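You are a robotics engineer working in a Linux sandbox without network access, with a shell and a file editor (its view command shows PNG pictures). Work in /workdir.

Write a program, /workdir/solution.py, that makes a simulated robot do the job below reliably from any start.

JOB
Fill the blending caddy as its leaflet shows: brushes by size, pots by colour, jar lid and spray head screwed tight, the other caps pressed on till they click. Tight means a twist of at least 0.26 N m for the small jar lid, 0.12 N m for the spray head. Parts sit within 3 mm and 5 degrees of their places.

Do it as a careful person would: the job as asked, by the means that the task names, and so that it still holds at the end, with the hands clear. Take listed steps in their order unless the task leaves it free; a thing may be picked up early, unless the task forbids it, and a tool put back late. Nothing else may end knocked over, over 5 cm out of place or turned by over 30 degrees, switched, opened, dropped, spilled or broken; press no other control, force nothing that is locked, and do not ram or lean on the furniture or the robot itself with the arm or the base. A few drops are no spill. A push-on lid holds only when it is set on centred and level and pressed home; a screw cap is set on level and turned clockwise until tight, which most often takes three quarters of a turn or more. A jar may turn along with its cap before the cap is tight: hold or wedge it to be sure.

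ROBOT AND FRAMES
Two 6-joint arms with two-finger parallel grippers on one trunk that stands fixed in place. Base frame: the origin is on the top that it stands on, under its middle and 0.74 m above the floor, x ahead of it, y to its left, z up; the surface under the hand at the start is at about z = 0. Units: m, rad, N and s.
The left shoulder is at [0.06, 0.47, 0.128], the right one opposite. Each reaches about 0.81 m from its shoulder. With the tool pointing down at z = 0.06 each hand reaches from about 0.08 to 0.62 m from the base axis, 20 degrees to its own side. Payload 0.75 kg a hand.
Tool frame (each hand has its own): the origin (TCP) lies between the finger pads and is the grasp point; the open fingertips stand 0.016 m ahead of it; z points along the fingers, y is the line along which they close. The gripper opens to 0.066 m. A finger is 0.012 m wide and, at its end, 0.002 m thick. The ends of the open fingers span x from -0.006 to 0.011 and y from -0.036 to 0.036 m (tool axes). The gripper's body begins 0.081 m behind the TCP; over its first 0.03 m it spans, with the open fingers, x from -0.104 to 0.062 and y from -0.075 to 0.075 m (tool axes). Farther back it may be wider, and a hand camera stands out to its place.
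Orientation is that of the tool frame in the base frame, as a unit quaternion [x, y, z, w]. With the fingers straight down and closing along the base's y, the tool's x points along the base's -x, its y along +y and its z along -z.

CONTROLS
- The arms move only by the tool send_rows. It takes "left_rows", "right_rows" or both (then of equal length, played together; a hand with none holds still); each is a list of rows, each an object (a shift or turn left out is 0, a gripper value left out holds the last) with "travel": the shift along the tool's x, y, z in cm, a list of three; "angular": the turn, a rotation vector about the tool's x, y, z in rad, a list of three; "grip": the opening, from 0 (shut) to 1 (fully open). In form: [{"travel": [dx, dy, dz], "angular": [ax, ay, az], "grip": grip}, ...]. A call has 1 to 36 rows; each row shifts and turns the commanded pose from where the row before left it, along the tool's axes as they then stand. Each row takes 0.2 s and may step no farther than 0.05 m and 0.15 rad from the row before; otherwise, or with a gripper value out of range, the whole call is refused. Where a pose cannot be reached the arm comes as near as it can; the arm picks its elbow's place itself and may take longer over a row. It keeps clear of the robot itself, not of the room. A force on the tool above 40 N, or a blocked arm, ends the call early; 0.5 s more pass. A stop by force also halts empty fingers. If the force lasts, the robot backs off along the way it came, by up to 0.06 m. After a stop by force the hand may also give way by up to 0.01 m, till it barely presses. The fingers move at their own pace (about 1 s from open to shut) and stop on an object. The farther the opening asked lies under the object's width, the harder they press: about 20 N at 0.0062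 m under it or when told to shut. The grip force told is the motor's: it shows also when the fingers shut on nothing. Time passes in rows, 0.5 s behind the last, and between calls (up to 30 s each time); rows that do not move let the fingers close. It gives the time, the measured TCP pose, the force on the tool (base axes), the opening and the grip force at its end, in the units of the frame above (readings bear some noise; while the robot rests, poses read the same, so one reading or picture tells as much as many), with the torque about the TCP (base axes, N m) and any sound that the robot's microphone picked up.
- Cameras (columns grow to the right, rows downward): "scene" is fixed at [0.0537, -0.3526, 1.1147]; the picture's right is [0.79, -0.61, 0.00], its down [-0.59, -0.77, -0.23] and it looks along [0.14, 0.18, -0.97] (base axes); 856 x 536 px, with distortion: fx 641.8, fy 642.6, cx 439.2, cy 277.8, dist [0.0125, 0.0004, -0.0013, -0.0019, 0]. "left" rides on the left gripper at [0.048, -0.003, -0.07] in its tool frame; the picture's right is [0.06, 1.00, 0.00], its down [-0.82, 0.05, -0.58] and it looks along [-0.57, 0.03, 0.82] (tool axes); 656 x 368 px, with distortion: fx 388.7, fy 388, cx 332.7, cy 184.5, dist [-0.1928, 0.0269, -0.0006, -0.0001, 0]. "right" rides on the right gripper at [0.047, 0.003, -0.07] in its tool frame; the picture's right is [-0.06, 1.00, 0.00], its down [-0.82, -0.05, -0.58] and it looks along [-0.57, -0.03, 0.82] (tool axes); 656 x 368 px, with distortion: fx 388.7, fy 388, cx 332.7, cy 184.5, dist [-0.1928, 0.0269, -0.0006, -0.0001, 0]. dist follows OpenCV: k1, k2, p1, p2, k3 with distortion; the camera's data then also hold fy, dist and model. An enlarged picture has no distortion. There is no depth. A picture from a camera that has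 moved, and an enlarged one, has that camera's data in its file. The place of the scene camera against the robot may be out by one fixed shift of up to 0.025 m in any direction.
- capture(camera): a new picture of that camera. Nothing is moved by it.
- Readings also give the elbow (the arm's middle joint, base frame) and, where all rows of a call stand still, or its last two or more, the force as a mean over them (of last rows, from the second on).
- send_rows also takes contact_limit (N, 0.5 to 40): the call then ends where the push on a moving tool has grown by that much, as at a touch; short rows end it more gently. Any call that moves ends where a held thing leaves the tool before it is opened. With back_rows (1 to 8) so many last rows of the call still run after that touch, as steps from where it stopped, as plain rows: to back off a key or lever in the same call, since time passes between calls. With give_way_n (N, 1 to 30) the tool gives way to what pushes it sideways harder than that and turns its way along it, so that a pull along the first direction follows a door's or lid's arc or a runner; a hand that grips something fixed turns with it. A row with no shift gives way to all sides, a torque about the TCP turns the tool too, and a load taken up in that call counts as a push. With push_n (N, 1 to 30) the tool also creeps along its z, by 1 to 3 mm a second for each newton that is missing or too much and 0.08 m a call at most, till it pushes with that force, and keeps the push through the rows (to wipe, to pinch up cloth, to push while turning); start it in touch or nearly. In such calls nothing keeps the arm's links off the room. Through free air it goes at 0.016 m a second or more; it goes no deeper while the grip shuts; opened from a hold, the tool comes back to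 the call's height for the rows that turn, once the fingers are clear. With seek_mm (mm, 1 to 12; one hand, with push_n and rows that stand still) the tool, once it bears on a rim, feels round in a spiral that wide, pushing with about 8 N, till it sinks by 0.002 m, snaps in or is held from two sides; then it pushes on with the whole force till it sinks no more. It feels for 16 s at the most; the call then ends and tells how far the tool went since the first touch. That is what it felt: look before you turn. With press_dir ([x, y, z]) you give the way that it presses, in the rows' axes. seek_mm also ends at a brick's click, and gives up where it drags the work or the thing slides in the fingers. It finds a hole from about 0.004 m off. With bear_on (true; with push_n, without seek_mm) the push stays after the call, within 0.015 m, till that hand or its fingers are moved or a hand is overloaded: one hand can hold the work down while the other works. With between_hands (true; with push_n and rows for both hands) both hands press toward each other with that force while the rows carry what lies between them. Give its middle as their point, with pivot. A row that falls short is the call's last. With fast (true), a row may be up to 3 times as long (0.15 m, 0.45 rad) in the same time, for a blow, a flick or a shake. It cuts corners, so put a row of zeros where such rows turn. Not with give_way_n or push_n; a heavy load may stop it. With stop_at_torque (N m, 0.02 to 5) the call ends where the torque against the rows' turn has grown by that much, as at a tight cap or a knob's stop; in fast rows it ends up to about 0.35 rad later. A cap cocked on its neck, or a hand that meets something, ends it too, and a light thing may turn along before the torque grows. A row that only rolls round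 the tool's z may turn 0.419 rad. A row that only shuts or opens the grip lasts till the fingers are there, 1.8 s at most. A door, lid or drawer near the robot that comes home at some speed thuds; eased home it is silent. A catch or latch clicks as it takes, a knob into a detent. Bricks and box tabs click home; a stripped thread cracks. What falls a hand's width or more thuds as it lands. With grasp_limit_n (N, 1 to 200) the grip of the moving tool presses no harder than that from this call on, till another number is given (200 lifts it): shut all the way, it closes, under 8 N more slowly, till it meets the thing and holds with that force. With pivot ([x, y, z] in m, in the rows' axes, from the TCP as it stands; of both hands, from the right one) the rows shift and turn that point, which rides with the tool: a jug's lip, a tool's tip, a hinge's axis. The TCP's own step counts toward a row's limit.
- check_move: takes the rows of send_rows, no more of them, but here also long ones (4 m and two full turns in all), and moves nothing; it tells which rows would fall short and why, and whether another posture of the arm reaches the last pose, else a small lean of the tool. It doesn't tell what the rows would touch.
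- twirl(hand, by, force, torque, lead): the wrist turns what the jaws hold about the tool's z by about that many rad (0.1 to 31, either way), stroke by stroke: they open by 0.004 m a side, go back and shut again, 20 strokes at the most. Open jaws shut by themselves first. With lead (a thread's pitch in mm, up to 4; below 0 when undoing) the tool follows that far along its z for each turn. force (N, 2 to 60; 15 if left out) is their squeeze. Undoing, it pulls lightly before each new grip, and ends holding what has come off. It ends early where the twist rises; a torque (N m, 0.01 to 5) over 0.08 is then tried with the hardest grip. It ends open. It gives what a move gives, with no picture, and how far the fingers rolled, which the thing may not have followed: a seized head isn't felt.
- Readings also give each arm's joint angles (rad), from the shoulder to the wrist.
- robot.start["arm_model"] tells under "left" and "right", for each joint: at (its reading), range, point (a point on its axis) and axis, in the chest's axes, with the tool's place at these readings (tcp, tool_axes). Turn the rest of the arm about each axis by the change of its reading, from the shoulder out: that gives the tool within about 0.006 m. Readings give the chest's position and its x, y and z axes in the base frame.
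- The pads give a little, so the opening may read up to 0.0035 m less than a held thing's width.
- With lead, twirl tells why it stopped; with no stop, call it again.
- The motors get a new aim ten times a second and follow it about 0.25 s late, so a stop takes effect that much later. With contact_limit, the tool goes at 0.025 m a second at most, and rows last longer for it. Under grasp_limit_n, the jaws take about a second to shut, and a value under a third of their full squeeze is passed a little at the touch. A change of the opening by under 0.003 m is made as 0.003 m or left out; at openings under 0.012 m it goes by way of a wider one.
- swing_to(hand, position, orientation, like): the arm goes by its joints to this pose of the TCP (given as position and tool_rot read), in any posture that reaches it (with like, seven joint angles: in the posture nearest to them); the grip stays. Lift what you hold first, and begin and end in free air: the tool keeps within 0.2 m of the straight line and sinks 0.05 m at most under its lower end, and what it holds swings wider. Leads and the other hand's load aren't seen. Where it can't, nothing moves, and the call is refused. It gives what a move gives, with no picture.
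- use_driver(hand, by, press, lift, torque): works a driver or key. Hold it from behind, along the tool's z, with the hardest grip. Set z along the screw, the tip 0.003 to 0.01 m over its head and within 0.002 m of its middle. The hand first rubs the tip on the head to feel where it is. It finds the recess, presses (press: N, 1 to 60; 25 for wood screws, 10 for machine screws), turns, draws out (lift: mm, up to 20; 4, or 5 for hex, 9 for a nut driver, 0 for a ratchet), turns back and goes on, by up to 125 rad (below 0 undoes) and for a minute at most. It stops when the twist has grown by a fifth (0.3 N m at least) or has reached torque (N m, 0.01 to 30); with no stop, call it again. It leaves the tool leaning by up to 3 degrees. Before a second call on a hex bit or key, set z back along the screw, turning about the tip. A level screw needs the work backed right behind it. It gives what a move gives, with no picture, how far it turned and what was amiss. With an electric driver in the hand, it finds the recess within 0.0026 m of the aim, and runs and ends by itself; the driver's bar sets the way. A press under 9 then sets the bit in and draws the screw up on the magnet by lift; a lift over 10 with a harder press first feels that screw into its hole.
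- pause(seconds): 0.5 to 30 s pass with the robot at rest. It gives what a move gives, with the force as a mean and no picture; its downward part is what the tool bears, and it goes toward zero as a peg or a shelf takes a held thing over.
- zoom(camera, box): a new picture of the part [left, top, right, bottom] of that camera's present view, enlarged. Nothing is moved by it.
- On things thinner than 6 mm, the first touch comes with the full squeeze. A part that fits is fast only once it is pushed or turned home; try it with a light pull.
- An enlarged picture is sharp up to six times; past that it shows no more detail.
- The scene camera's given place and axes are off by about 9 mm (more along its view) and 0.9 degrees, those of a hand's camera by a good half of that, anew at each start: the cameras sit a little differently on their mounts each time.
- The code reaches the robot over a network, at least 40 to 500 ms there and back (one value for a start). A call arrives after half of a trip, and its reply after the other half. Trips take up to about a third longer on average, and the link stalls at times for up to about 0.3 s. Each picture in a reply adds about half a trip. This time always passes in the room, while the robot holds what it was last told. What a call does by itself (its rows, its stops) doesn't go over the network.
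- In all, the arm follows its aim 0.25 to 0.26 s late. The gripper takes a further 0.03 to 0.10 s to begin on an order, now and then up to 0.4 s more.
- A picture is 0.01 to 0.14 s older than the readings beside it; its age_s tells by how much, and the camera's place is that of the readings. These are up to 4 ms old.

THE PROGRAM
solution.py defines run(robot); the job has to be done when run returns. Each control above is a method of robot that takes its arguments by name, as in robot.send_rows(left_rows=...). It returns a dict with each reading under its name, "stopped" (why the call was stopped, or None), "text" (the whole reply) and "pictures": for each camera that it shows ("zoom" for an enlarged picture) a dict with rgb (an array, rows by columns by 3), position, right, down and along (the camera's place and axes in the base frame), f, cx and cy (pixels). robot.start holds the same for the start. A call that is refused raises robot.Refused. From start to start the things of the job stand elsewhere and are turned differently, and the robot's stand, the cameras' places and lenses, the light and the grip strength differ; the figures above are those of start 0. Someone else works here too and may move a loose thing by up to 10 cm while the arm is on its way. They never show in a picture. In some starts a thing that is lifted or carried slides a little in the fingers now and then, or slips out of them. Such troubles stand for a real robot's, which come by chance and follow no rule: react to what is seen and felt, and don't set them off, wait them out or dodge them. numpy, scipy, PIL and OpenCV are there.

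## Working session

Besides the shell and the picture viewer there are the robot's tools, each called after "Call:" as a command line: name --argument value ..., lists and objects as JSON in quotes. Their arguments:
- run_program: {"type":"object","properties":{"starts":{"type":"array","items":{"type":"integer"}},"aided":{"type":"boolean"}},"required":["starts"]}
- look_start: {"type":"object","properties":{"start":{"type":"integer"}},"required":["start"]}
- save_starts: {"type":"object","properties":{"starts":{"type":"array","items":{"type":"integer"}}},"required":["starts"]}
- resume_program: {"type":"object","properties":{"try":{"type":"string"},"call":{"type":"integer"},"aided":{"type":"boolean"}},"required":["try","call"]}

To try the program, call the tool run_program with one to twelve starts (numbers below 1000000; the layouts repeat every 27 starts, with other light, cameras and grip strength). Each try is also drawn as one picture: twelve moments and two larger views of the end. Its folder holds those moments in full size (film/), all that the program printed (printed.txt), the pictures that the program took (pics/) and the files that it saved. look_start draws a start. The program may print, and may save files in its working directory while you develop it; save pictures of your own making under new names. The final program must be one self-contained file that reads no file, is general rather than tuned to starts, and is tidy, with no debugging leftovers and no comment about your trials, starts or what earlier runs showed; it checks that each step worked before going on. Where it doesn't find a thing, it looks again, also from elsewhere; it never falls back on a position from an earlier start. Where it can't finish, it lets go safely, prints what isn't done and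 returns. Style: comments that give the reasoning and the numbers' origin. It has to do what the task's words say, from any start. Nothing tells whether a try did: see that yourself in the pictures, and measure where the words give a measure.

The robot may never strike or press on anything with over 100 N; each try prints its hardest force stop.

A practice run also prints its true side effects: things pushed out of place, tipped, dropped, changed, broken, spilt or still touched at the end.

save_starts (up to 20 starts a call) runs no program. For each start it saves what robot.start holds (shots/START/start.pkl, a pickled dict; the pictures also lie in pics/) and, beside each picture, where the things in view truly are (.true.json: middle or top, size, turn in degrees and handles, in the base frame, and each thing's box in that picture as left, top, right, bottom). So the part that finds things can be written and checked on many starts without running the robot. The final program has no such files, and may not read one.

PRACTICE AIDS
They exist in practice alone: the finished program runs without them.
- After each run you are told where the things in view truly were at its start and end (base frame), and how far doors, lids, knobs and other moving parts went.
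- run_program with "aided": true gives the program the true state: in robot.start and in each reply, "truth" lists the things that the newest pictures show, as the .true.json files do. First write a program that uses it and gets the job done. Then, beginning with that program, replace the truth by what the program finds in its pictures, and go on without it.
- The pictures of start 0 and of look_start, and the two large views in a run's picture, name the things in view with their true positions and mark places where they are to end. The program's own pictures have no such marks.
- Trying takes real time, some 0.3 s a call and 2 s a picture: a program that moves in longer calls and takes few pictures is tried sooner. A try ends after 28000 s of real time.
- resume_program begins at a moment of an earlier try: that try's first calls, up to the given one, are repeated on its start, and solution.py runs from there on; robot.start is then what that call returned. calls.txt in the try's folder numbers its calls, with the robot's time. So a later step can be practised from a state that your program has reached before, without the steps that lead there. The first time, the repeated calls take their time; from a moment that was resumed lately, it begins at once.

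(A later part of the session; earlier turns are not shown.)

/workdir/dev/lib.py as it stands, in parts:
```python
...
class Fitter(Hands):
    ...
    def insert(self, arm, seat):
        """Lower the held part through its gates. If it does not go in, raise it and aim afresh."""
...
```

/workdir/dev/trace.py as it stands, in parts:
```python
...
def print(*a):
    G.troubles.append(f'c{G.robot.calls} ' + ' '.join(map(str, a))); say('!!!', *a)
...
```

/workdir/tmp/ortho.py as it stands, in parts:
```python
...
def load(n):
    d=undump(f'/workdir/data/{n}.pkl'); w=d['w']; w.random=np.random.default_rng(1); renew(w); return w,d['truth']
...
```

View /workdir/tmp/m.png

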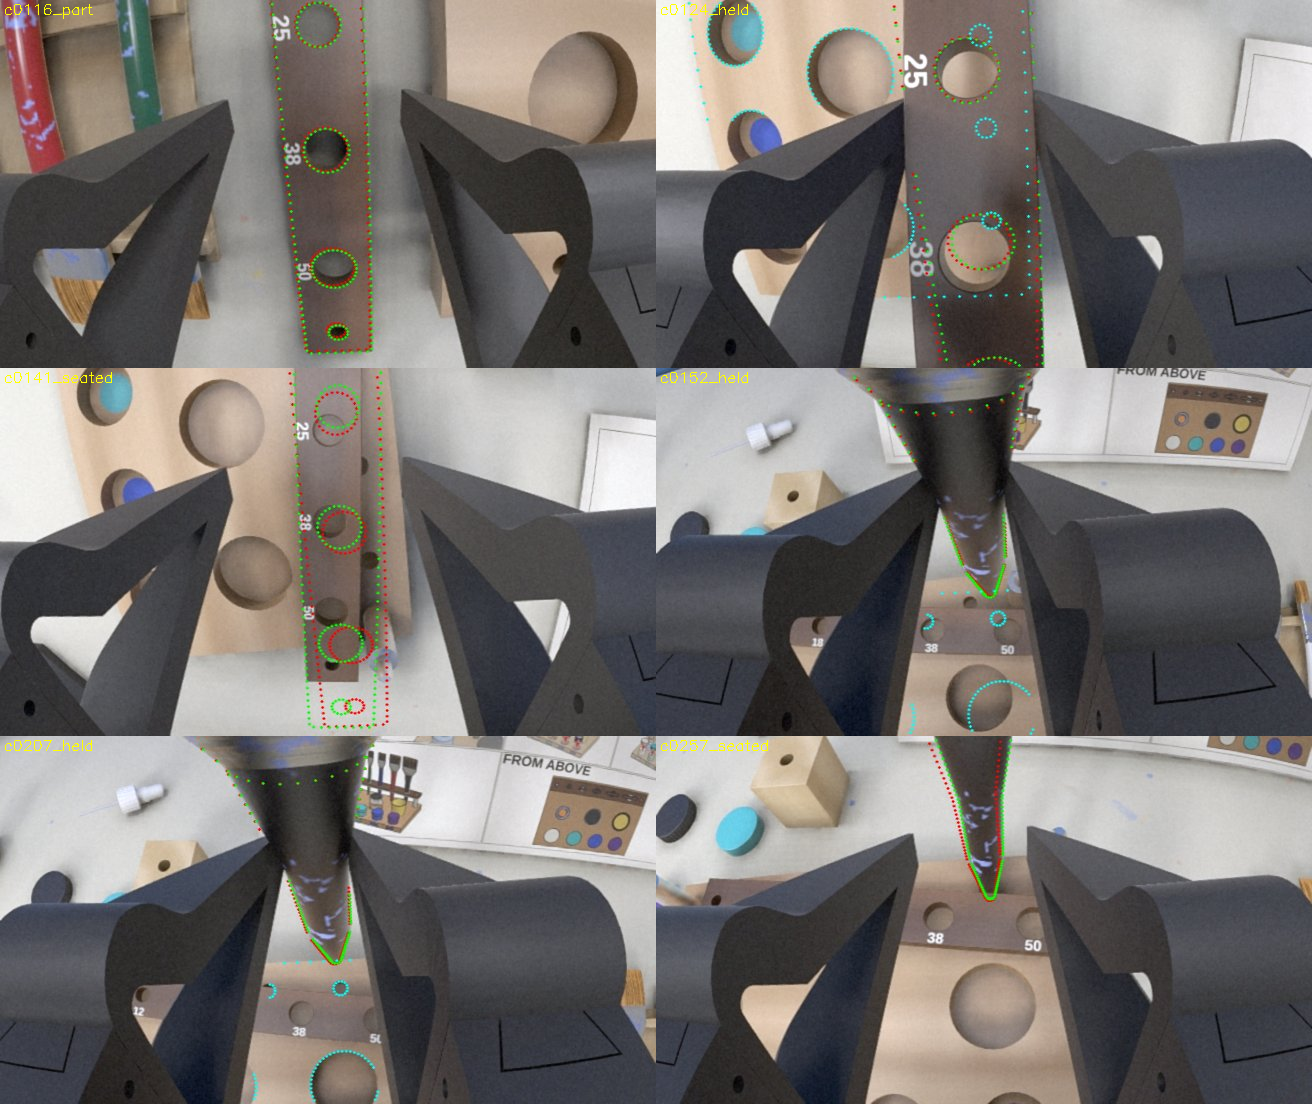

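```bash
cd /workdir; cat > tmp/kp.py <<'E'
import sys, pickle, numpy as np
sys.path.insert(0,'/workdir/dev')
run, a, b, pat = sys.argv[1], int(sys.argv[2]), int(sys.argv[3]), sys.argv[4]
for k in pickle.load(open(f'/workdir/runs/{run}/kept.pkl','rb')):
    if a <= k['call'] <= b:
        for x in k['truth']:
            if any(p in x['name'] for p in pat.split(',')): print(k['call'], k['arm'][0], x['name'], np.round(np.array(x['centre'])*1e3,1), 'yaw', x['yaw'], 'tilt', x['tilt'])
E
python3 tmp/kp.py 053_start40 110 160 bridge,caddy; ls runs/053_start40/pics | head -50 | tail -22; cat src/40_shapes.py
```

```text
116 r blending caddy [ 290. -219.   45.] yaw -88.0 tilt 0
116 r brush bridge [ 286. -409.    5.] yaw 1.0 tilt 0
124 r blending caddy [ 290. -219.   45.] yaw -88.0 tilt 0
124 r brush bridge [ 366. -226.  131.] yaw -88.0 tilt 23
141 r blending caddy [ 297. -203.   45.] yaw -84.0 tilt 0
141 r brush bridge [ 359. -224.   31.] yaw -91.0 tilt 0
143 r blending caddy [ 297. -203.   45.] yaw -84.0 tilt 0
143 r brush bridge [ 359. -224.   31.] yaw -91.0 tilt 0
152 r blending caddy [ 297. -203.   45.] yaw -84.0 tilt 0
152 r brush bridge [ 359. -224.   31.] yaw -91.0 tilt 0
157 r blending caddy [ 297. -203.   45.] yaw -84.0 tilt 0
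157 r brush bridge [ 359. -224.   31.] yaw -91.0 tilt 0
033_left.json
033_left.png
037_right.json
037_right.png
039_right.json
039_right.png
042_right.json
042_right.png
044_right.json
044_right.png
047_right.json
047_right.png
049_right.json
049_right.png
052_right.json
052_right.png
054_right.json
054_right.png
057_right.json
057_right.png
059_right.json
059_right.png
# ------------------------------------------------------------------------------------------------
# The caddy and its parts. Sizes were measured in close pictures and are given in millimetres.
# ------------------------------------------------------------------------------------------------

def ring_edge(centre, radius, sense=0, spacing=4 * MM):
    around = circle(max(14, int(2 * np.pi * radius / spacing)))
    return np.asarray(centre) + radius * around, np.cross(Z, around), sense


def straight_edge(start, end, spacing=4 * MM):
    start, end = np.asarray(start, float), np.asarray(end, float)
    count = max(2, int(length(end - start) / spacing))
    return start + (np.arange(count)[:, None] + 0.5) / count * (end - start), unit(end - start), 0


def frame_edges(half_x, half_y, z, spacing):
    corners = np.array([[-1, -1, 1], [1, -1, 1], [1, 1, 1], [-1, 1, 1]]) * [half_x, half_y, z]
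    return [straight_edge(a, b, spacing) for a, b in zip(corners, np.roll(corners, 1, 0))]


def end_patch(radius, z, facing=1):
    """Points on a round end, with the way they face. Patches are where a part's colours are read."""
    points = np.vstack([z * Z + scale * radius * circle(6) for scale in (0.3, 0.7)])
    return points, facing * Z + 0 * points


class Solid:
    """A box, or a cylinder along its z, by the pose of its middle and its half sizes."""

    def __init__(self, pose, half, cylinder=False):
        self.pose, self.half, self.cylinder = pose, np.array(half, float), cylinder
        base = circle(12) if cylinder else grid([-1, 1], [-1, 1], [0])
        self.corners = moved(pose, np.vstack([base + Z, base - Z]) * self.half)
        self.low, self.high = self.corners.min(0), self.corners.max(0)

    def distance(self, points):
        local = abs((points - self.pose[:3, 3]) @ self.pose[:3, :3])
        if self.cylinder:
            local = np.stack([length(local[..., :2]), local[..., 2]], -1)
        beyond = local - self.half[-local.shape[-1]:]
        return length(np.maximum(beyond, 0)) + np.minimum(beyond.max(-1), 0)

    def crosses(self, ends):
        """Whether it is in the way of straight lines between two sets of ends, with 0.5 mm to spare."""
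        start, end = (ends - self.pose[:3, 3]) @ self.pose[:3, :3] / (self.half + 0.5 * MM)
        way = end - start + 1e-9
        # Along each of its axes, a line is within it for a stretch: the middle and half length of that.
        middle, half = -start / way, 1 / abs(way)
        if self.cylinder:
            across = np.sum(way[..., :2] ** 2, -1, keepdims=True)
            middle[..., :2] = -np.sum(start[..., :2] * way[..., :2], -1, keepdims=True) / across
            miss = length((start + middle * way)[..., :2])[..., None]
            half[..., :2] = np.sqrt(np.maximum(1 - miss ** 2, 0) / across)
        return np.maximum((middle - half).max(-1), 0) < np.minimum((middle + half).min(-1), 1)

    def at(self, pose):
        return Solid(pose @ self.pose, self.half, self.cylinder)

    def balls(self):
        """Balls (x, y, z, radius) at most 16 mm apart that stand for it when it is carried."""
        xs, ys, zs = (np.linspace(-half, half, int(half / 0.008) + 2) for half in self.half)
        points = np.vstack([circle(10) * self.half + z * Z for z in zs]) if self.cylinder else grid(xs, ys, zs)
        return np.c_[moved(self.pose, points), np.full(len(points), 0.5 * MM)]


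def box(pose, low, high):
    low, high = np.array(low, float), np.array(high, float)
    return Solid(pose @ shift((low + high) / 2), (high - low) / 2)


def rod(start, end, radius):
    start, end = np.array(start, float), np.array(end, float)
    return Solid(shift((start + end) / 2) @ swing(Z, end - start + 1e-9), [radius, radius, length(end - start) / 2], True)


PAD = np.array([2.5, 0, 11]) * MM    # where the fingers bear on a part, in the tool frame


def holds(heights, leans, rolls=(0,)):
    """Tool poses that pinch a part on its z axis at a height, leaning away from that axis (deg).

    With a negative lean the camera is on the upper side of the hand.
    """
    height, lean, roll = grid(heights, leans, rolls).T
    return turn(2, roll * DEG) @ shift(height[:, None] * MM * Z) @ turn(1, np.pi - lean * DEG) @ shift(-PAD)


def rim_holds(leans):
    """The same for flat parts: the lowest corner of the fingertips stays 2.5 mm above their foot."""
    return np.vstack([holds([2.5 + 5 * np.cos(lean * DEG) + 6.5 * abs(np.sin(lean * DEG))], [lean]) for lean in leans])


def yaws(step, full=360):
    return turn(2, np.arange(0, full, step) * DEG)


class Turned:
    """A round part along its z.

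    outline lists radius and height from the bottom up, and for a flattened part its half thickness
    along y. rings are the circles that show on it, or in it through a mouth of some radius. grips
    lists its kinds of holds: tool poses, and its width there. Its colour shows between the heights tinted, or else on its top.
    """

    spins = np.arange(24) * 15 * DEG    # turns about its z that change nothing
    rests = np.eye(4)[None]             # the poses in which it can be left on the table
    attitudes = rests                   # and those in which it is looked for
    falls, rescues = [], []             # more attitudes for when it has fallen, and more kinds of holds
    doubles = rests                     # moves after which its edges look much the same
    slack = 0.3 * MM                    # how much its radius may seem to be off
    graze = 0.15                        # seen at less of a slant, the rings on its wall run together

    def __init__(self, outline, rings, grips, spacing=2, mouth=0, tinted=None):
        self.outline = np.array([(*row, row[0])[:3] for row in outline]) * MM
        self.rings, self.spacing = np.array(rings) * MM, spacing * MM
        self.holds, self.mouth = [(poses, width * MM) for poses, width in grips], mouth * MM
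        self.radius, self.bottom, self.top = self.outline[:, 0].max(), self.outline[0, 1], self.outline[-1, 1]
        self.reach = np.hypot(self.radius, (self.top - self.bottom) / 2)    # from its middle
        self.patches = [self.wall_patch(*tinted) if tinted else end_patch(self.radius, self.top)]
        self.bulk = [Solid(shift((a[1] + b[1]) / 2 * Z), [radius, thickness, (b[1] - a[1]) / 2], thickness == radius)
                     for a, b in zip(self.outline, self.outline[1:]) if b[1] > a[1]
                     for radius, _, thickness in [np.maximum(a, b)]]

    def lying(self, height, dip=0):
        """Its pose with the middle at a height (mm) and the upper end dipping by an angle (deg)."""
        return shift(height * MM * Z) @ turn(1, (90 + dip) * DEG) @ turn(2, 90 * DEG) @ shift(-self.top / 2 * Z)

    def section(self, z):
        """Half width and half thickness at a height."""
        return np.stack([np.interp(z, self.outline[:, 1], self.outline[:, axis]) for axis in (0, 2)], -1)

    def wall_patch(self, low, high):
        heights = np.linspace(low, high, 6).repeat(12) * MM
        facing = np.tile(circle(12), (6, 1))
        return np.c_[(self.section(heights) - 0.4 * MM) * facing[:, :2], heights], facing

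    def hides(self, points, eye, slants):
        """Whether the body lies between points and the eye, or within some slant of that line."""
        steps = np.geomspace(MM, 0.08, 24)[:, None]
        rays = points[:, None] + steps * unit(eye - points)[:, None]
        grown = np.minimum(slants[:, None, None] * steps, 1.5 * MM) - 0.15 * MM
        inside = length(rays[..., :2] / (self.section(rays[..., 2]) + grown)) < 1
        hidden = np.any(inside & (rays[..., 2] > self.bottom) & (rays[..., 2] < self.top), 1)
        if self.mouth and eye[2] > self.top:
            exits = points + (eye - points) * (self.top - points[:, 2:]) / (eye[2] - points[:, 2:])
            inner = length(points[:, :2]) < self.section(points[:, 2])[:, 0] - 0.7 * MM
            hidden &= ~(inner & (length(exits[:, :2]) < self.mouth))
        return hidden

    def pieces(self, eye):
        pieces = []
        for radius, z in self.rings:
            points, along, sense = ring_edge(z * Z, radius, 0, self.spacing)
            flatten = [1, self.section(z)[1] / self.section(z)[0], 1]
            pieces.append((points * flatten, unit(along * flatten), sense))
        for (r0, z0, t0), (r1, z1, t1) in zip(self.outline, self.outline[1:]):
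            # A cone's outline runs where its surface is edge-on to the eye.
            seen = eye[:2] * [1, (r0 + r1) / (t0 + t1)]
            cosine = (r0 + (r1 - r0) / (z1 - z0 + 1e-9) * (eye[2] - z0)) / (length(seen) + 1e-9)
            if z1 - z0 > 2 * MM and abs(cosine) < 0.97:
                for angle in heading(seen) + np.array([-1, 1]) * np.arccos(cosine):
                    out = np.array([np.cos(angle), np.sin(angle), 1])
                    pieces.append(straight_edge(out * [r0, t0, z0], out * [r1, t1, z1], self.spacing))
        return pieces

    def edges(self, eye):
        edges = Edges(self.pieces(eye))
        return edges.only(~self.hides(edges.points, eye, self.graze * (edges.group < len(self.rings))))


class Brush(Turned):
    """From the tip of the handle up to the bristles, with its flat along x."""

    spins, graze = np.array([0, np.pi]), 0
    rests = Turned.rests[:0]    # flat on the table it is hard to get at

    def __init__(self, handle, neck, head, long):
        outline = [(2, 0), (3, 3), (handle, 57), (handle, 110), (neck, 152, min(neck, 0.85 * handle)),
                   (0.96 * head, 173, 3.5), (0.96 * head, 188, 3), (head, long, 1.5)]
        # Held on the round part of the handle, between the two rails of its rack.
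        grips = holds([112], [-75, -65, -55, 55, 65, 75], np.arange(0, 180, 10))
        super().__init__(outline, [(2, 0), (3, 3), (neck, 152), (0.96 * head, 188), (head, long)], [(grips, 2 * handle)], 3,
                         tinted=(40, 140))
        self.patches.append(self.wall_patch(190, long - 2))
        self.doubles = np.vstack([shift(np.arange(-45, 46, 3)[:, None] * MM * Z) @ about(self.top / 2 * Z, turn(1, flip))
                                  for flip in (0, np.pi)])
        # On its rack; on the table, half off the rack or across other brushes.
        self.attitudes, *self.falls = (yaws(2) @ self.lying(*how) for how in ((19.5, 1.5), (7.5, 0), (15, 7), (31, 0)))
        self.rescues = [(grips @ shift(-3 * MM * Z), 2 * handle * MM)]    # by the very fingertips


class Vessel(Turned):
    """If it has fallen on its side, it is taken at a slant, so that it can be stood up."""

    def __init__(self, *sizes, **more):
        super().__init__(*sizes, **more)
        poses, width = self.holds[0]
        self.falls = np.split(yaws(6) @ self.lying(self.radius / MM), 2)
        self.rescues = [(holds([spot(poses[0], PAD)[2] / MM], ANY_WAY[9:15]), width)]


class Capped(Vessel):
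    """A vessel with its screw cap on at a height, held by the cap."""

    def __init__(self, vessel, cap, height):
        lower = [row for row in vessel.outline / MM if row[1] < height]
        upper = [row + height * Y for row in cap.outline / MM if row[1] >= 0]
        upper = upper[np.argmax([row[0] for row in upper]):]
        rings = [ring for ring in vessel.rings / MM if ring[1] < height]
        rings += [ring + [0, height] for ring in cap.rings / MM if ring[1] >= 0]
        super().__init__(lower + [[lower[-1][0], height]] + upper, rings,
                         [(shift(height * MM * Z) @ poses, width / MM) for poses, width in cap.holds[:1]])
        self.height, self.foot = height * MM, 2 * vessel.radius
        self.patches = [(points + self.height * Z, facing) for points, facing in cap.patches] + vessel.patches


class Squeezed:
    """A thin-walled part as it looks between the fingers: narrower along its y by a factor."""

    def __init__(self, shape, factor):
        self.shape, self.scale = shape, np.array([1, factor, 1])
        self.bottom, self.top, self.slack = shape.bottom, shape.top, shape.slack

    def edges(self, eye):
        edges = self.shape.edges(eye / self.scale)
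        edges.points, edges.along = edges.points * self.scale, unit(edges.along * self.scale)
        return edges


class Caddy:
    """The caddy's frame lies under its middle: x along the rows, y from the pots to the brushes."""

    TOP, FLOOR, slack = 25.6 * MM, 12 * MM, 0
    HALF = np.array([145, 97, 12.8]) * MM
    # x, y and radius of each part's hole, as the leaflet assigns them
    HOLES = {name: np.array(hole) * MM for name, hole in {
        'white pot': (-99, -65, 20), 'teal pot': (-33, -65, 20),
        'blue pot': (33, -65, 20), 'purple pot': (99, -65, 20),
        'bottle': (-90, 3, 19), 'jar': (0, 3, 25), 'cup': (90, 3, 25),
        'white brush': (-95, 75, 5.7), 'green brush': (-57, 75, 5.7), 'blue brush': (-15, 75, 5.7),
        'red brush': (34, 75, 5.7), 'black brush': (90, 75, 5.7)}.items()}
    POSTS = np.array([[-128, 75, 0], [128, 75, 0]]) * MM
    SHOULDER, PIN_TOP = 74 * MM, 89.5 * MM

    def __init__(self):
        # A dark hole looks 0.33 mm smaller in radius than it is.
        pieces = [ring_edge([x, y, self.TOP], radius - 0.33 * MM, 1, 3 * MM) for x, y, radius in self.HOLES.values()]
        self.outline = Edges(pieces + frame_edges(*self.HALF[:2], self.TOP, 10 * MM))
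        self.bulk = [Solid(shift(self.HALF * Z), self.HALF)] + [
            rod(post + low * Z, post + high * Z, radius) for post in self.POSTS
            for low, high, radius in ((self.TOP, self.SHOULDER, 8 * MM), (self.SHOULDER, self.PIN_TOP, 4 * MM))]

    def edges(self, eye):
        return self.outline


class Bridge:
    """Its frame lies under its middle, and on the caddy it is turned like the caddy's."""

    HALF = np.array([142, 17, 5]) * MM
    HOLES = np.array([(-128, 4.8), (-95, 6.2), (-57, 7.2), (-15, 8.2), (34, 9.2), (90, 10.2), (128, 4.8)]) * MM
    spins, bottom, top, radius, reach, slack = np.zeros(1), 0, 10 * MM, 143 * MM, 143 * MM, 0
    rests, attitudes, doubles, falls, rescues = yaws(90), yaws(1.5), Turned.doubles, [], []
    patches = [(grid([-0.11, -0.035, 0.01, 0.06], [-0.01, 0.01], [top]), np.tile(Z, (8, 1)))]

    def __init__(self):
        self.outline = Edges([ring_edge([x, 0, self.top], radius, 0, 2 * MM) for x, radius in self.HOLES]
                             + frame_edges(self.HALF[0], 16.8 * MM, self.top, 4 * MM))
        self.bulk = [Solid(shift(self.HALF * Z), self.HALF)]
        grips = rim_holds([0, -15, 15, -30, 30])
        grips = np.vstack([shift(x * MM * X) @ grips for x in (0, -20, 20, -40, 40, -55, 55)])
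        self.holds = [(np.vstack([grips, turn(2, np.pi) @ grips]), 34 * MM)]

    def edges(self, eye):
        return self.outline


class Block:
    """The wooden stand that the spray head comes in. It stays where it is."""

    HALF = np.array([24.1, 24.1, 27.5]) * MM
    bottom, top, reach, slack = 0, 55 * MM, 40 * MM, 0
    attitudes, doubles = yaws(6, 90), Turned.doubles
    patches = [(grid([-0.018, 0.018], [-0.018, 0.018], [top]), np.tile(Z, (4, 1)))]

    def __init__(self):
        self.bulk = [Solid(shift(self.HALF * Z), self.HALF)]

    def edges(self, eye):
        pieces = frame_edges(*self.HALF[:2], self.top, 3 * MM) + [ring_edge(self.top * Z, 4.8 * MM, 1)]
        for side in turn(2, np.arange(4) * 90 * DEG):
            left, right = moved(side, self.HALF * [[1, -1, 0], [1, 1, 0]])
            if eye @ side[:3, 0] > self.HALF[0]:
                pieces += [straight_edge(a, b, 3 * MM) for a, b in
                           ((left, right), (left, left + self.top * Z), (right, right + self.top * Z))]
        return Edges(pieces)


class Leaflet:
    """An A3 sheet on a wedge-shaped stand. Its frame lies at the middle of its lower edge, z up the sheet."""

    WIDTH, HEIGHT, LEAN, slack = 0.42, 0.3, 30 * DEG, 0

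    def __init__(self, side=1):
        # Only its lower edge and the side toward the table's middle are in the pictures.
        corners = np.array([[0, side, 1], [0, side, 0], [0, -side, 0]]) * [0, self.WIDTH / 2, self.HEIGHT]
        self.outline = Edges([straight_edge(a, b, 8 * MM) for a, b in zip(corners, corners[1:])])
        self.bulk = [box(np.eye(4), [-3 * MM, -self.WIDTH / 2, -0.01], [0.17, self.WIDTH / 2, self.HEIGHT])]

    def edges(self, eye):
        return self.outline


UPRIGHT = [0, -10, 10, -20, 20, -30, 30, -40, 40]
ANY_WAY = UPRIGHT + [-50, 50, -60, 60, -70, 70, -80, 80]
ACROSS = [-90, 90, -100, 100, -110, 110, -120, 120, -130, 130]
CADDY, BRIDGE, BLOCK, LEAFLET = Caddy(), Bridge(), Block(), Leaflet()
POT = Vessel([(19, 0), (19, 43.8)], [(19, 0), (19, 11.6), (19, 32.4), (19, 43.8), (17.65, 43.8)],
             [(holds([31], UPRIGHT), 38)], tinted=(16, 28))
POT.patches.append(end_patch(17 * MM, POT.top))
POT_LID = Turned([(21.45, 0), (21.45, 11.3)], [(21.45, 0), (21.4, 11.3)], [(rim_holds(UPRIGHT[:7]), 43), (rim_holds(ANY_WAY[7:11]), 43)])
JAR_LID = Turned([(23.6, 0), (23.6, 12.8)], [(23.6, 0), (23.6, 12.8)], [(rim_holds(UPRIGHT[:7]), 47.2), (rim_holds(ANY_WAY[7:11]), 47.2)])
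CUP = Vessel([(23.5, 0), (28, 66)], [(23.5, 0), (22.2, 3), (28, 66), (26.5, 66)], [(holds([52], UPRIGHT), 54.5)],
             mouth=26.2, tinted=(20, 60))
JAR = Vessel([(24, 0), (24, 43), (21, 49.5), (21, 62)], [(24, 0), (22.4, 2), (24, 18.3), (24, 40.3), (21, 62), (19.6, 62)],
             [(holds([35], UPRIGHT), 48)], mouth=19.3, tinted=(5, 42))
BOTTLE = Vessel([(18, 0), (18, 48.3), (10.1, 58), (10.1, 73.7)], [(18, 0), (16.9, 2), (18, 48.3), (10.1, 73.7), (8.9, 73.7)],
                [(holds([39], UPRIGHT), 36)], mouth=8.6, tinted=(10, 45))
# The spray head's frame lies at the lower rim of its collar, with the dip tube below it.
SPRAY_HEAD = Turned([(1.85, -48), (1.85, 0), (13.7, 0), (13.7, 19.7), (8.6, 19.7), (8.6, 31), (7.5, 31), (7.5, 47.8)],
                    [(1.85, -48), (13.7, 0), (13.7, 19.7), (8.6, 31), (7, 47.8)],
                    [(holds([11], ANY_WAY), 27.4), (holds([11], ACROSS), 27.4), (holds([41], ANY_WAY[9:] + ACROSS[:4]), 15),
                     (holds([-36], ANY_WAY[-2:] + ACROSS), 3.7)], 1.5, tinted=(2, 45))
OVERCAP = Turned([(10.8, 0), (10.7, 32)], [(10.8, 0), (10.7, 32)],
                 [(holds([19], ANY_WAY), 21.5), (holds([16], ACROSS), 21.5)], 1.5, tinted=(4, 28))
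VESSELS = POT, CUP, JAR, BOTTLE
CAPPED = {JAR_LID: Capped(JAR, JAR_LID, 53.4), SPRAY_HEAD: Capped(BOTTLE, SPRAY_HEAD, 57)}
# The spray head lies on the edges of its collar and its top, which tilts it by 13 degrees.
COMPASS = turn(2, np.arange(8) * 135 * DEG)
SPRAY_HEAD.rests = COMPASS @ shift(17.8 * MM * Z) @ turn(1, 103 * DEG)
SPRAY_HEAD.attitudes = yaws(6) @ SPRAY_HEAD.rests[0]
OVERCAP.rests = np.vstack([OVERCAP.rests, COMPASS @ shift([-16 * MM, 0, 11 * MM]) @ turn(1, 90 * DEG)])
OVERCAP.patches += [end_patch(9 * MM, 0, -1), end_patch(9 * MM, OVERCAP.top)]
OVERCAP.doubles = about(OVERCAP.top / 2 * Z, turn(0, [0, np.pi]))
OVERCAP.attitudes = np.vstack([OVERCAP.attitudes, yaws(8, 180) @ OVERCAP.rests[1]])
# Radius of the handle, half widths at the ferrule and at the bristles, and length.
BRUSHES = {'black': Brush(8.7, 13.1, 25.8, 225), 'red': Brush(7.8, 10, 20, 219.5), 'blue': Brush(6.8, 6.6, 12.8, 213.5),
           'green': Brush(5.9, 4.9, 9.7, 211.5), 'white': Brush(5.1, 4.3, 6.4, 209)}


# The colours of each part's patches, as the logarithms of red, green and blue over those of the
# bare table. They are medians of many pictures, and vary by about 0.1 in brightness, 0.03 in hue.
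BRISTLES = (-0.36, -0.68, -1.15)
COLOURS = {
    'block': [(0.04, -0.07, -0.22)], 'bridge': [(-0.71, -0.92, -1.03)], 'cup': [(-0.1, -0.2, -0.8)],
    'black brush': [(-1.48, -1.45, -1.32), BRISTLES], 'red brush': [(-0.35, -1.31, -1.23), BRISTLES],
    'blue brush': [(-1.43, -1.27, -0.51), BRISTLES], 'green brush': [(-1.23, -0.8, -0.92), BRISTLES],
    'white brush': [(-0.07, -0.06, 0.03), BRISTLES], 'jar': [(-0.14, -0.13, -0.08)], 'bottle': [(-0.62, -0.42, -0.08)],
    'jar lid': [(-1.25, -1.19, -0.99)], 'spray head': [(0.03, 0.04, 0.12)],
    'overcap': [(0.05, -0.38, -1.02), (-0.9, -1.6, -2.6), (-0.4, -0.85, -1.3)],
    'purple pot': [(-1.05, -1.35, -0.65), (-0.62, -1.01, -0.06)], 'blue pot': [(-1.5, -1.2, -0.38), (-1.12, -0.66, 0.21)],
    'teal pot': [(-1.2, -0.5, -0.4), (-0.73, 0.07, 0.18)], 'white pot': [(-0.3, -0.32, -0.29), (0.21, 0.25, 0.32)],
    'purple lid': [(-0.61, -0.89, -0.08)], 'blue lid': [(-0.79, -0.5, 0.25)],
    'teal lid': [(-0.75, -0.01, 0.13)], 'white lid': [(0.21, 0.23, 0.31)]}


class Part:
    """A part and its seat in the caddy's frame. gates are the heights over the seat at which it
    has to pass into a hole or over a rim. Once in, it comes to rest no higher than rest."""

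    def __init__(self, name, shape, place=(0, 0), height=0, gates=(), rest=3.5, vessel=None, tight=0, snaps=False):
        self.name, self.shape, self.colours = name, shape, np.array(COLOURS[name])
        self.seat = shift([place[0], place[1], height])
        self.gates, self.rest = np.array(gates) * MM, rest * MM
        self.vessel = vessel    # the name of what it still has to be screwed on
        self.tight = tight      # the twist that it still has to be given (N m)
        self.snaps = snaps      # whether it still has to click
        self.pose = None        # where it was last, unless it is in a hand
        self.lost = True        # whether it has to be looked for
        self.seated = False
        self.bar = 0.2          # the merit that a close look has to find for it to count as there

    def solids(self):
        return [] if self.pose is None else [solid.at(self.pose) for solid in self.shape.bulk]

    def join(self, vessel):
        """Once its thread has taken, a cap and its vessel are one part."""
        self.name, self.shape, self.vessel = 'closed ' + vessel.name, CAPPED[self.shape], None
        self.colours = np.vstack([self.colours, vessel.colours])
        self.seat, self.gates, self.rest = vessel.seat, vessel.gates, vessel.rest


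def leaflet_parts():
    """All parts, in the order of the leaflet's steps."""
    holes, floor = CADDY.HOLES, CADDY.FLOOR
    colours = ['purple', 'blue', 'teal', 'white']
    parts = [Part('bridge', BRIDGE, CADDY.POSTS.mean(0), CADDY.SHOULDER, [15.5])]
    parts += [Part(colour + ' brush', shape, holes[colour + ' brush'], floor, [72, 13.6], 7)
              for colour, shape in BRUSHES.items()]
    parts += [Part(name, shape, holes[name], floor, [13.6]) for name, shape in (('cup', CUP), ('jar', JAR), ('bottle', BOTTLE))]
    parts += [Part('jar lid', JAR_LID, holes['jar'], 65.4 * MM, [8.6], 5.5, 'jar', 0.26),
              Part('spray head', SPRAY_HEAD, holes['bottle'], 69 * MM, [65, 17], 6.5, 'bottle', 0.12),
              Part('overcap', OVERCAP, holes['bottle'], 90.6 * MM, [26, 11], 5.5, snaps=True)]
    parts += [Part(colour + ' pot', POT, holes[colour + ' pot'], floor, [13.6]) for colour in colours]
    parts += [Part(colour + ' lid', POT_LID, holes[colour + ' pot'], 47.3 * MM, [8.7], 5.5, snaps=True) for colour in colours]
    return {part.name: part for part in parts}
```

```bash
cd /workdir; cat src/30_view.py
```

```text
# ------------------------------------------------------------------------------------------------
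# Pictures, and fitting the edges of a known shape to them
# ------------------------------------------------------------------------------------------------

def stated_camera(picture):
    pose = shift(picture['position'])
    left, _, right = np.linalg.svd(np.array([picture['right'], picture['down'], picture['along']]).T)
    pose[:3, :3] = left @ right
    return pose


def finger_section(z, opening):
    """The x range and the inner and outer y of a finger, a wedge, at this z of the tool frame."""
    back = 0.016 - z
    return (-0.004 - 0.213 * back, 0.009 + 0.373 * back,
            opening / 2, opening / 2 + np.minimum(0.002 + 0.386 * back, 0.024))


class Lens:
    """What a camera shows from a pose."""

    def __init__(self, picture):
        self.size = np.array(picture['rgb'].shape[1::-1])
        self.focal = np.array([picture['f'], picture.get('fy', picture['f'])])
        self.centre = np.array([picture['cx'], picture['cy']])
        self.dist = picture.get('dist', [0] * 5)
        self.pose = stated_camera(picture)

    @property
    def eye(self):
        return self.pose[:3, 3]

    def pixels(self, points):
        """Pixel and depth of points of the world. Far outside the picture the lens model is capped."""
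        local = (points - self.eye) @ self.pose[:3, :3]
        depth = local[..., 2]
        x, y = (local[..., axis] / np.maximum(depth, 1e-4) for axis in (0, 1))
        k1, k2, p1, p2, _ = self.dist
        r2 = np.minimum(x * x + y * y, 2.2)
        gain = 1 + k1 * r2 + k2 * r2 * r2
        skew = 2 * np.clip(p1 * y + p2 * x, -0.01, 0.01)
        bent = np.stack([x * (gain + skew) + p2 * r2, y * (gain + skew) + p1 * r2], -1)
        return np.clip(self.centre + self.focal * bent, -2e4, 2e4), depth

    def on_level(self, pixels, height):
        """The points at a height that these pixels show."""
        matrix = np.array([[self.focal[0], 0, self.centre[0]], [0, self.focal[1], self.centre[1]], [0, 0, 1]])
        flat = cv2.undistortPointsIter(np.array(pixels, float).reshape(-1, 1, 2), matrix, np.array(self.dist, float),
                                       None, None, (cv2.TERM_CRITERIA_COUNT, 30, 0))[:, 0]
        rays = np.c_[flat, np.ones(len(flat))] @ self.pose[:3, :3].T
        return self.eye + rays * ((height - self.eye[2]) / rays[:, 2:])


class View(Lens):
    """A picture of a hand camera, with the true place of the camera."""

    def __init__(self, picture, arm):
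        super().__init__(picture)
        self.rgb = np.ascontiguousarray(picture['rgb'][..., :3])
        self.stated = self.pose
        self.arm, self.readings, self.opening = arm, arm.readings, arm.opening
        self.place()

    def place(self):
        """Work out the camera's true pose from the arm's present calibration."""
        arm = self.arm
        self.pose = (arm.tool_at(arm.true_angles(self.readings)) @ inverse(arm.stated_tool(self.readings))
                     @ self.stated @ arm.mount_error)
        self.tool = self.pose @ inverse(arm.mount)
        self.fingers = np.zeros(self.rgb.shape[:2], np.uint8)
        # Each finger in slices, its outer face narrower than its inner one, and the slide behind it.
        slices = [[[x, y, z + MM] for y, top in ((inner - 0.6 * MM + 0.06 * (0.016 - z), high), (outer, 0.0124 - 0.21 * z))
                   for x in (low - MM, top + MM)]
                  for z in np.linspace(0.016, -0.056, 7) for low, high, inner, outer in [finger_section(z, self.opening)]]
        bodies = [np.vstack(pair) for pair in zip(slices, slices[1:])]
        bodies.append(grid([-0.02, 0.0285], self.opening / 2 + np.linspace(0.01, 0.06, 6), [-0.06, -0.045]))
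        for side, body in itertools.product((-1, 1), bodies):
            pixels, depth = self.pixels(moved(self.tool, body * [1, side, 1]))
            if np.sum(depth > 0.005) > 2:
                cv2.fillConvexPoly(self.fingers, cv2.convexHull(np.rint(pixels[depth > 0.005]).astype(np.int32)), 1)

    def shows(self, pixels):
        """Whether pixels lie in the picture and beside the fingers."""
        index = np.clip(np.rint(pixels).astype(int), 0, self.size - 1)
        return np.all((pixels > 2) & (pixels < self.size - 3), -1) & (self.fingers[index[..., 1], index[..., 0]] == 0)

    def smooth(self, blur):
        """The picture with the bare table as a grey of 170, whatever the camera's gain and cast."""
        return cv2.GaussianBlur(self.rgb.astype(np.float32), (0, 0), blur) * (170 / self.arm.white).astype(np.float32)


def sample(image, pixels):
    """Values of an image between its pixels."""
    flat = pixels.reshape(-1, 2).astype(np.float32)
    flat = np.vstack([flat, np.zeros((1024 - len(flat) % 1024, 2), np.float32)]).reshape(-1, 1024, 2)
    values = cv2.remap(image, flat, None, cv2.INTER_LINEAR, borderMode=cv2.BORDER_REPLICATE)
    return values.reshape((-1,) + image.shape[2:])[:pixels.size // 2].reshape(pixels.shape[:-1] + image.shape[2:])


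def hidden(points, eye, solids):
    """Whether one of some solids lies between points and an eye. What they just stand on doesn't count."""
    ends = np.array(np.broadcast_arrays(points + 1.5 * MM * unit(eye - points), eye))
    low, high = ends.reshape(-1, 3).min(0, initial=9), ends.reshape(-1, 3).max(0, initial=-9)
    behind = np.zeros(ends.shape[1:-1], bool)
    for solid in solids:
        if np.all((solid.low < high) & (solid.high > low)):
            behind |= solid.crosses(ends)
    return behind


class Edges:
    """Points on the edges of a shape, with the edge's direction there.

    sense is 1 where the picture has to be darker on the left of the edge, and 0 where it may be
    either. group tells the edges apart.
    """

    def __init__(self, pieces):
        self.points = np.vstack([piece[0] for piece in pieces])
        self.along = np.vstack([np.broadcast_to(piece[1], np.shape(piece[0])) for piece in pieces])
        self.sense = np.concatenate([np.full(len(piece[0]), piece[2]) for piece in pieces])
        self.group = np.concatenate([np.full(len(piece[0]), index) for index, piece in enumerate(pieces)])

    def only(self, keep):
        some = copy.copy(self)
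        some.points, some.along, some.sense, some.group = (values[keep] for values in (self.points, self.along, self.sense, self.group))
        return some

    def seen_from(self, view, pose):
        """Pixels, the direction across the edge in the picture, and which points are in the picture."""
        pixels, depth = view.pixels(moved(pose, self.points))
        ahead = unit(view.pixels(moved(pose, self.points + 1e-4 * self.along))[0] - pixels)
        return pixels, np.stack([-ahead[..., 1], ahead[..., 0]], -1), view.shows(pixels) & (depth > 0.02)


def open_edges(view, shape, pose, blockers):
    """The edges of a shape that neither it nor other solids hide from a camera."""
    edges = shape.edges(spot(inverse(pose), view.eye))
    return edges.only(~hidden(moved(pose, edges.points), view.eye, blockers))


def contrast(before, after, sense):
    """How much of an edge lies between two colours, whatever the brightness of the picture."""
    change = (after - before) / (0.5 * (after + before).mean(-1, keepdims=True) + 20)
    return np.where(sense > 0, change.mean(-1), np.sqrt(np.mean(change ** 2, -1)))


def score_poses(view, edges, poses, blur):
    """For each pose, how many of the edge points lie on an edge of the picture."""
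    image = view.smooth(blur)
    scores = []
    for first in range(0, len(poses), 1000):
        pixels, across, visible = edges.seen_from(view, poses[first:first + 1000])
        strength = contrast(sample(image, pixels - blur * across), sample(image, pixels + blur * across),
                            edges.sense)
        scores.append(np.sum(np.tanh(strength / 0.1) * visible, 1))
    return np.concatenate(scores)


class Fit:
    """The pose of a shape that puts its edges on those of some pictures.

    spread says how far the pose may be from the one given: turns about and shifts along the
    axes of a frame, the shape's own if none is given. reaches (pixels) go from coarse to fine.
    A round part may look thicker or thinner than it is by its slack, as the light falls. That
    growth is fitted too, or it would be taken for a shift along the line of sight.
    """

    def __init__(self, views, shape, pose, spread, reaches, blockers=(), frame=None):
        self.pose, self.growth, self.blockers = pose, 0, blockers
        carry = np.eye(4) if frame is None else inverse(pose) @ frame
        ways = untwist(carry @ twist(np.diag(spread) * 1e-3) @ inverse(carry)) * 1e3
        prior = np.linalg.inv(block_diag(ways.T @ ways, shape.slack ** 2) + 1e-12 * np.eye(7))
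        images = [view.smooth(0.7) for view in views]

        def search(reach):
            found = [self.search(view, image, shape, reach) for view, image in zip(views, images)]
            return (np.concatenate(column) for column in zip(*found))

        for reach in reaches:
            slope, offsets, strengths = search(reach)
            drift = np.r_[untwist(inverse(pose) @ self.pose), self.growth]
            step = np.zeros(7)
            for width in np.geomspace(reach, max(reach / 4, 0.5), 6):
                misses = offsets - (slope @ step)[:, None]
                merit = np.tanh(strengths / 0.08) / (1 + (misses / width) ** 2) ** 2
                pick = np.arange(len(merit)), merit.argmax(1)
                # Edges are found to about half a pixel. Their errors are much alike along an edge,
                # so that any number of points counts for no more than 20 a picture.
                weights = merit[pick] / 0.5 ** 2 / (1 + merit[pick].sum() / (20 * len(views)))
                information = slope.T @ (slope * weights[:, None]) + prior
                step = np.linalg.solve(information, slope.T @ (weights * offsets[pick]) - prior @ drift)
            self.pose, self.growth = self.pose @ twist(step[:6]), self.growth + step[6]
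        # A point counts as a hit as far as it lies on a clear edge with no much clearer one beside it.
        _, offsets, strengths = search(5)
        here = np.max(strengths * np.clip(2 - abs(offsets) / 0.8, 0, 1), 1, initial=0)
        self.hits = np.tanh(here / 0.04) * np.minimum(here / (0.6 * strengths[:, 0] + 1e-9), 1)
        self.count = self.hits.sum()
        self.share = self.count / max(len(self.hits), 1)
        self.covariance = np.linalg.inv(information)[:6, :6]

    def search(self, view, image, shape, reach):
        """Look across each edge for the three clearest changes of colour. It tells how each point
        moves across its edge with the pose, and how far off and how clear the changes are."""
        edges = open_edges(view, shape, self.pose, self.blockers)
        outward = unit(edges.points * [1, 1, 0])
        edges.points = edges.points + self.growth * outward
        pixels, across, visible = edges.seen_from(view, self.pose)
        points, pixels, across = edges.points[visible], pixels[visible], across[visible]
        if not len(points):
            return np.zeros((0, 7)), np.zeros((0, 3)), np.zeros((0, 3))
        gradient = np.stack([np.sum((view.pixels(moved(self.pose, points + 1e-5 * axis))[0] - pixels) * across, 1)
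                             for axis in np.eye(3)], 1) / 1e-5
        steps = np.arange(-reach - 1.5, reach + 1.6, 0.5)
        line = pixels[:, None] + steps[:, None] * across[:, None]
        aside = across[:, None, ::-1] * [1, -1]
        colours = sum(sample(image, line + side * aside) for side in (-1.2, 0, 1.2)) / 3
        strength = contrast(colours[:, :-2], colours[:, 2:], edges.sense[visible, None])
        before, peak, after = strength[:, :-2], strength[:, 1:-1], strength[:, 2:]
        offsets = steps[2:-2] + 0.25 * (after - before) / np.maximum(2 * peak - before - after, 1e-6)
        floor = np.maximum(0.018, 0.2 * strength.max(1, keepdims=True))
        peak = np.where((peak >= before) & (peak > after) & (peak > floor), peak, 0)
        best = np.argsort(-peak, 1)[:, :3]
        strengths = np.take_along_axis(peak, best, 1)
        slope = np.c_[np.cross(points, gradient), gradient, np.sum(gradient * outward[visible], 1)]
        return slope, np.take_along_axis(offsets, best, 1) * (strengths > 0), strengths


def fit_around(views, shape, pose, frame, offsets, spread, blockers=()):
    """Fit a shape that may be further off than Fit can see: try it at many offsets (turns and shifts
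    in a frame) and refine the likeliest. Another pose has to match clearly better than the given one."""
    poses = frame @ twist(offsets) @ inverse(frame) @ pose
    ends = moved(poses, np.array([shape.bottom * Z, shape.top * Z, 0.02 * X]))
    scores = sum(score_poses(view, open_edges(view, shape, pose, blockers), poses, 3) for view in views)
    scores *= 1 - 0.1 * length(offsets / (abs(offsets).max(0) + 1e-9))
    best = Fit(views, shape, pose, spread, (10, 6, 4, 3, 2), blockers=blockers, frame=frame)
    least, bar = best.count + 2, best.share + 0.15
    for _ in range(3):
        index = scores.argmax()
        scores[length(ends - ends[index]).max(1) < 4 * MM] = -np.inf
        fit = Fit(views, shape, poses[index], 2 * np.array(spread), (6, 4, 3, 2), blockers=blockers, frame=frame)
        if fit.count > least and fit.share > bar:
            best, bar = fit, fit.share
    return best


class Plan:
    """A level piece of the world, to redraw pictures on as if seen from straight above."""

    def __init__(self, low, high, step):
        self.low, self.step = np.array(low, float), step
        xs, ys = (np.arange(a, b, step) for a, b in zip(low, high))
        self.shape = len(xs), len(ys)
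        self.cells = grid(xs, ys).reshape(self.shape + (2,))

    def redraw(self, view, height):
        """The picture on the plane at this height, and where it shows that plane."""
        pixels, depth = view.pixels(np.dstack([self.cells, np.full(self.shape, height)]))
        image = cv2.remap(view.smooth(0.5), pixels.astype(np.float32), None, cv2.INTER_LINEAR)
        return image, view.shows(pixels) & (depth > 0.02)
```

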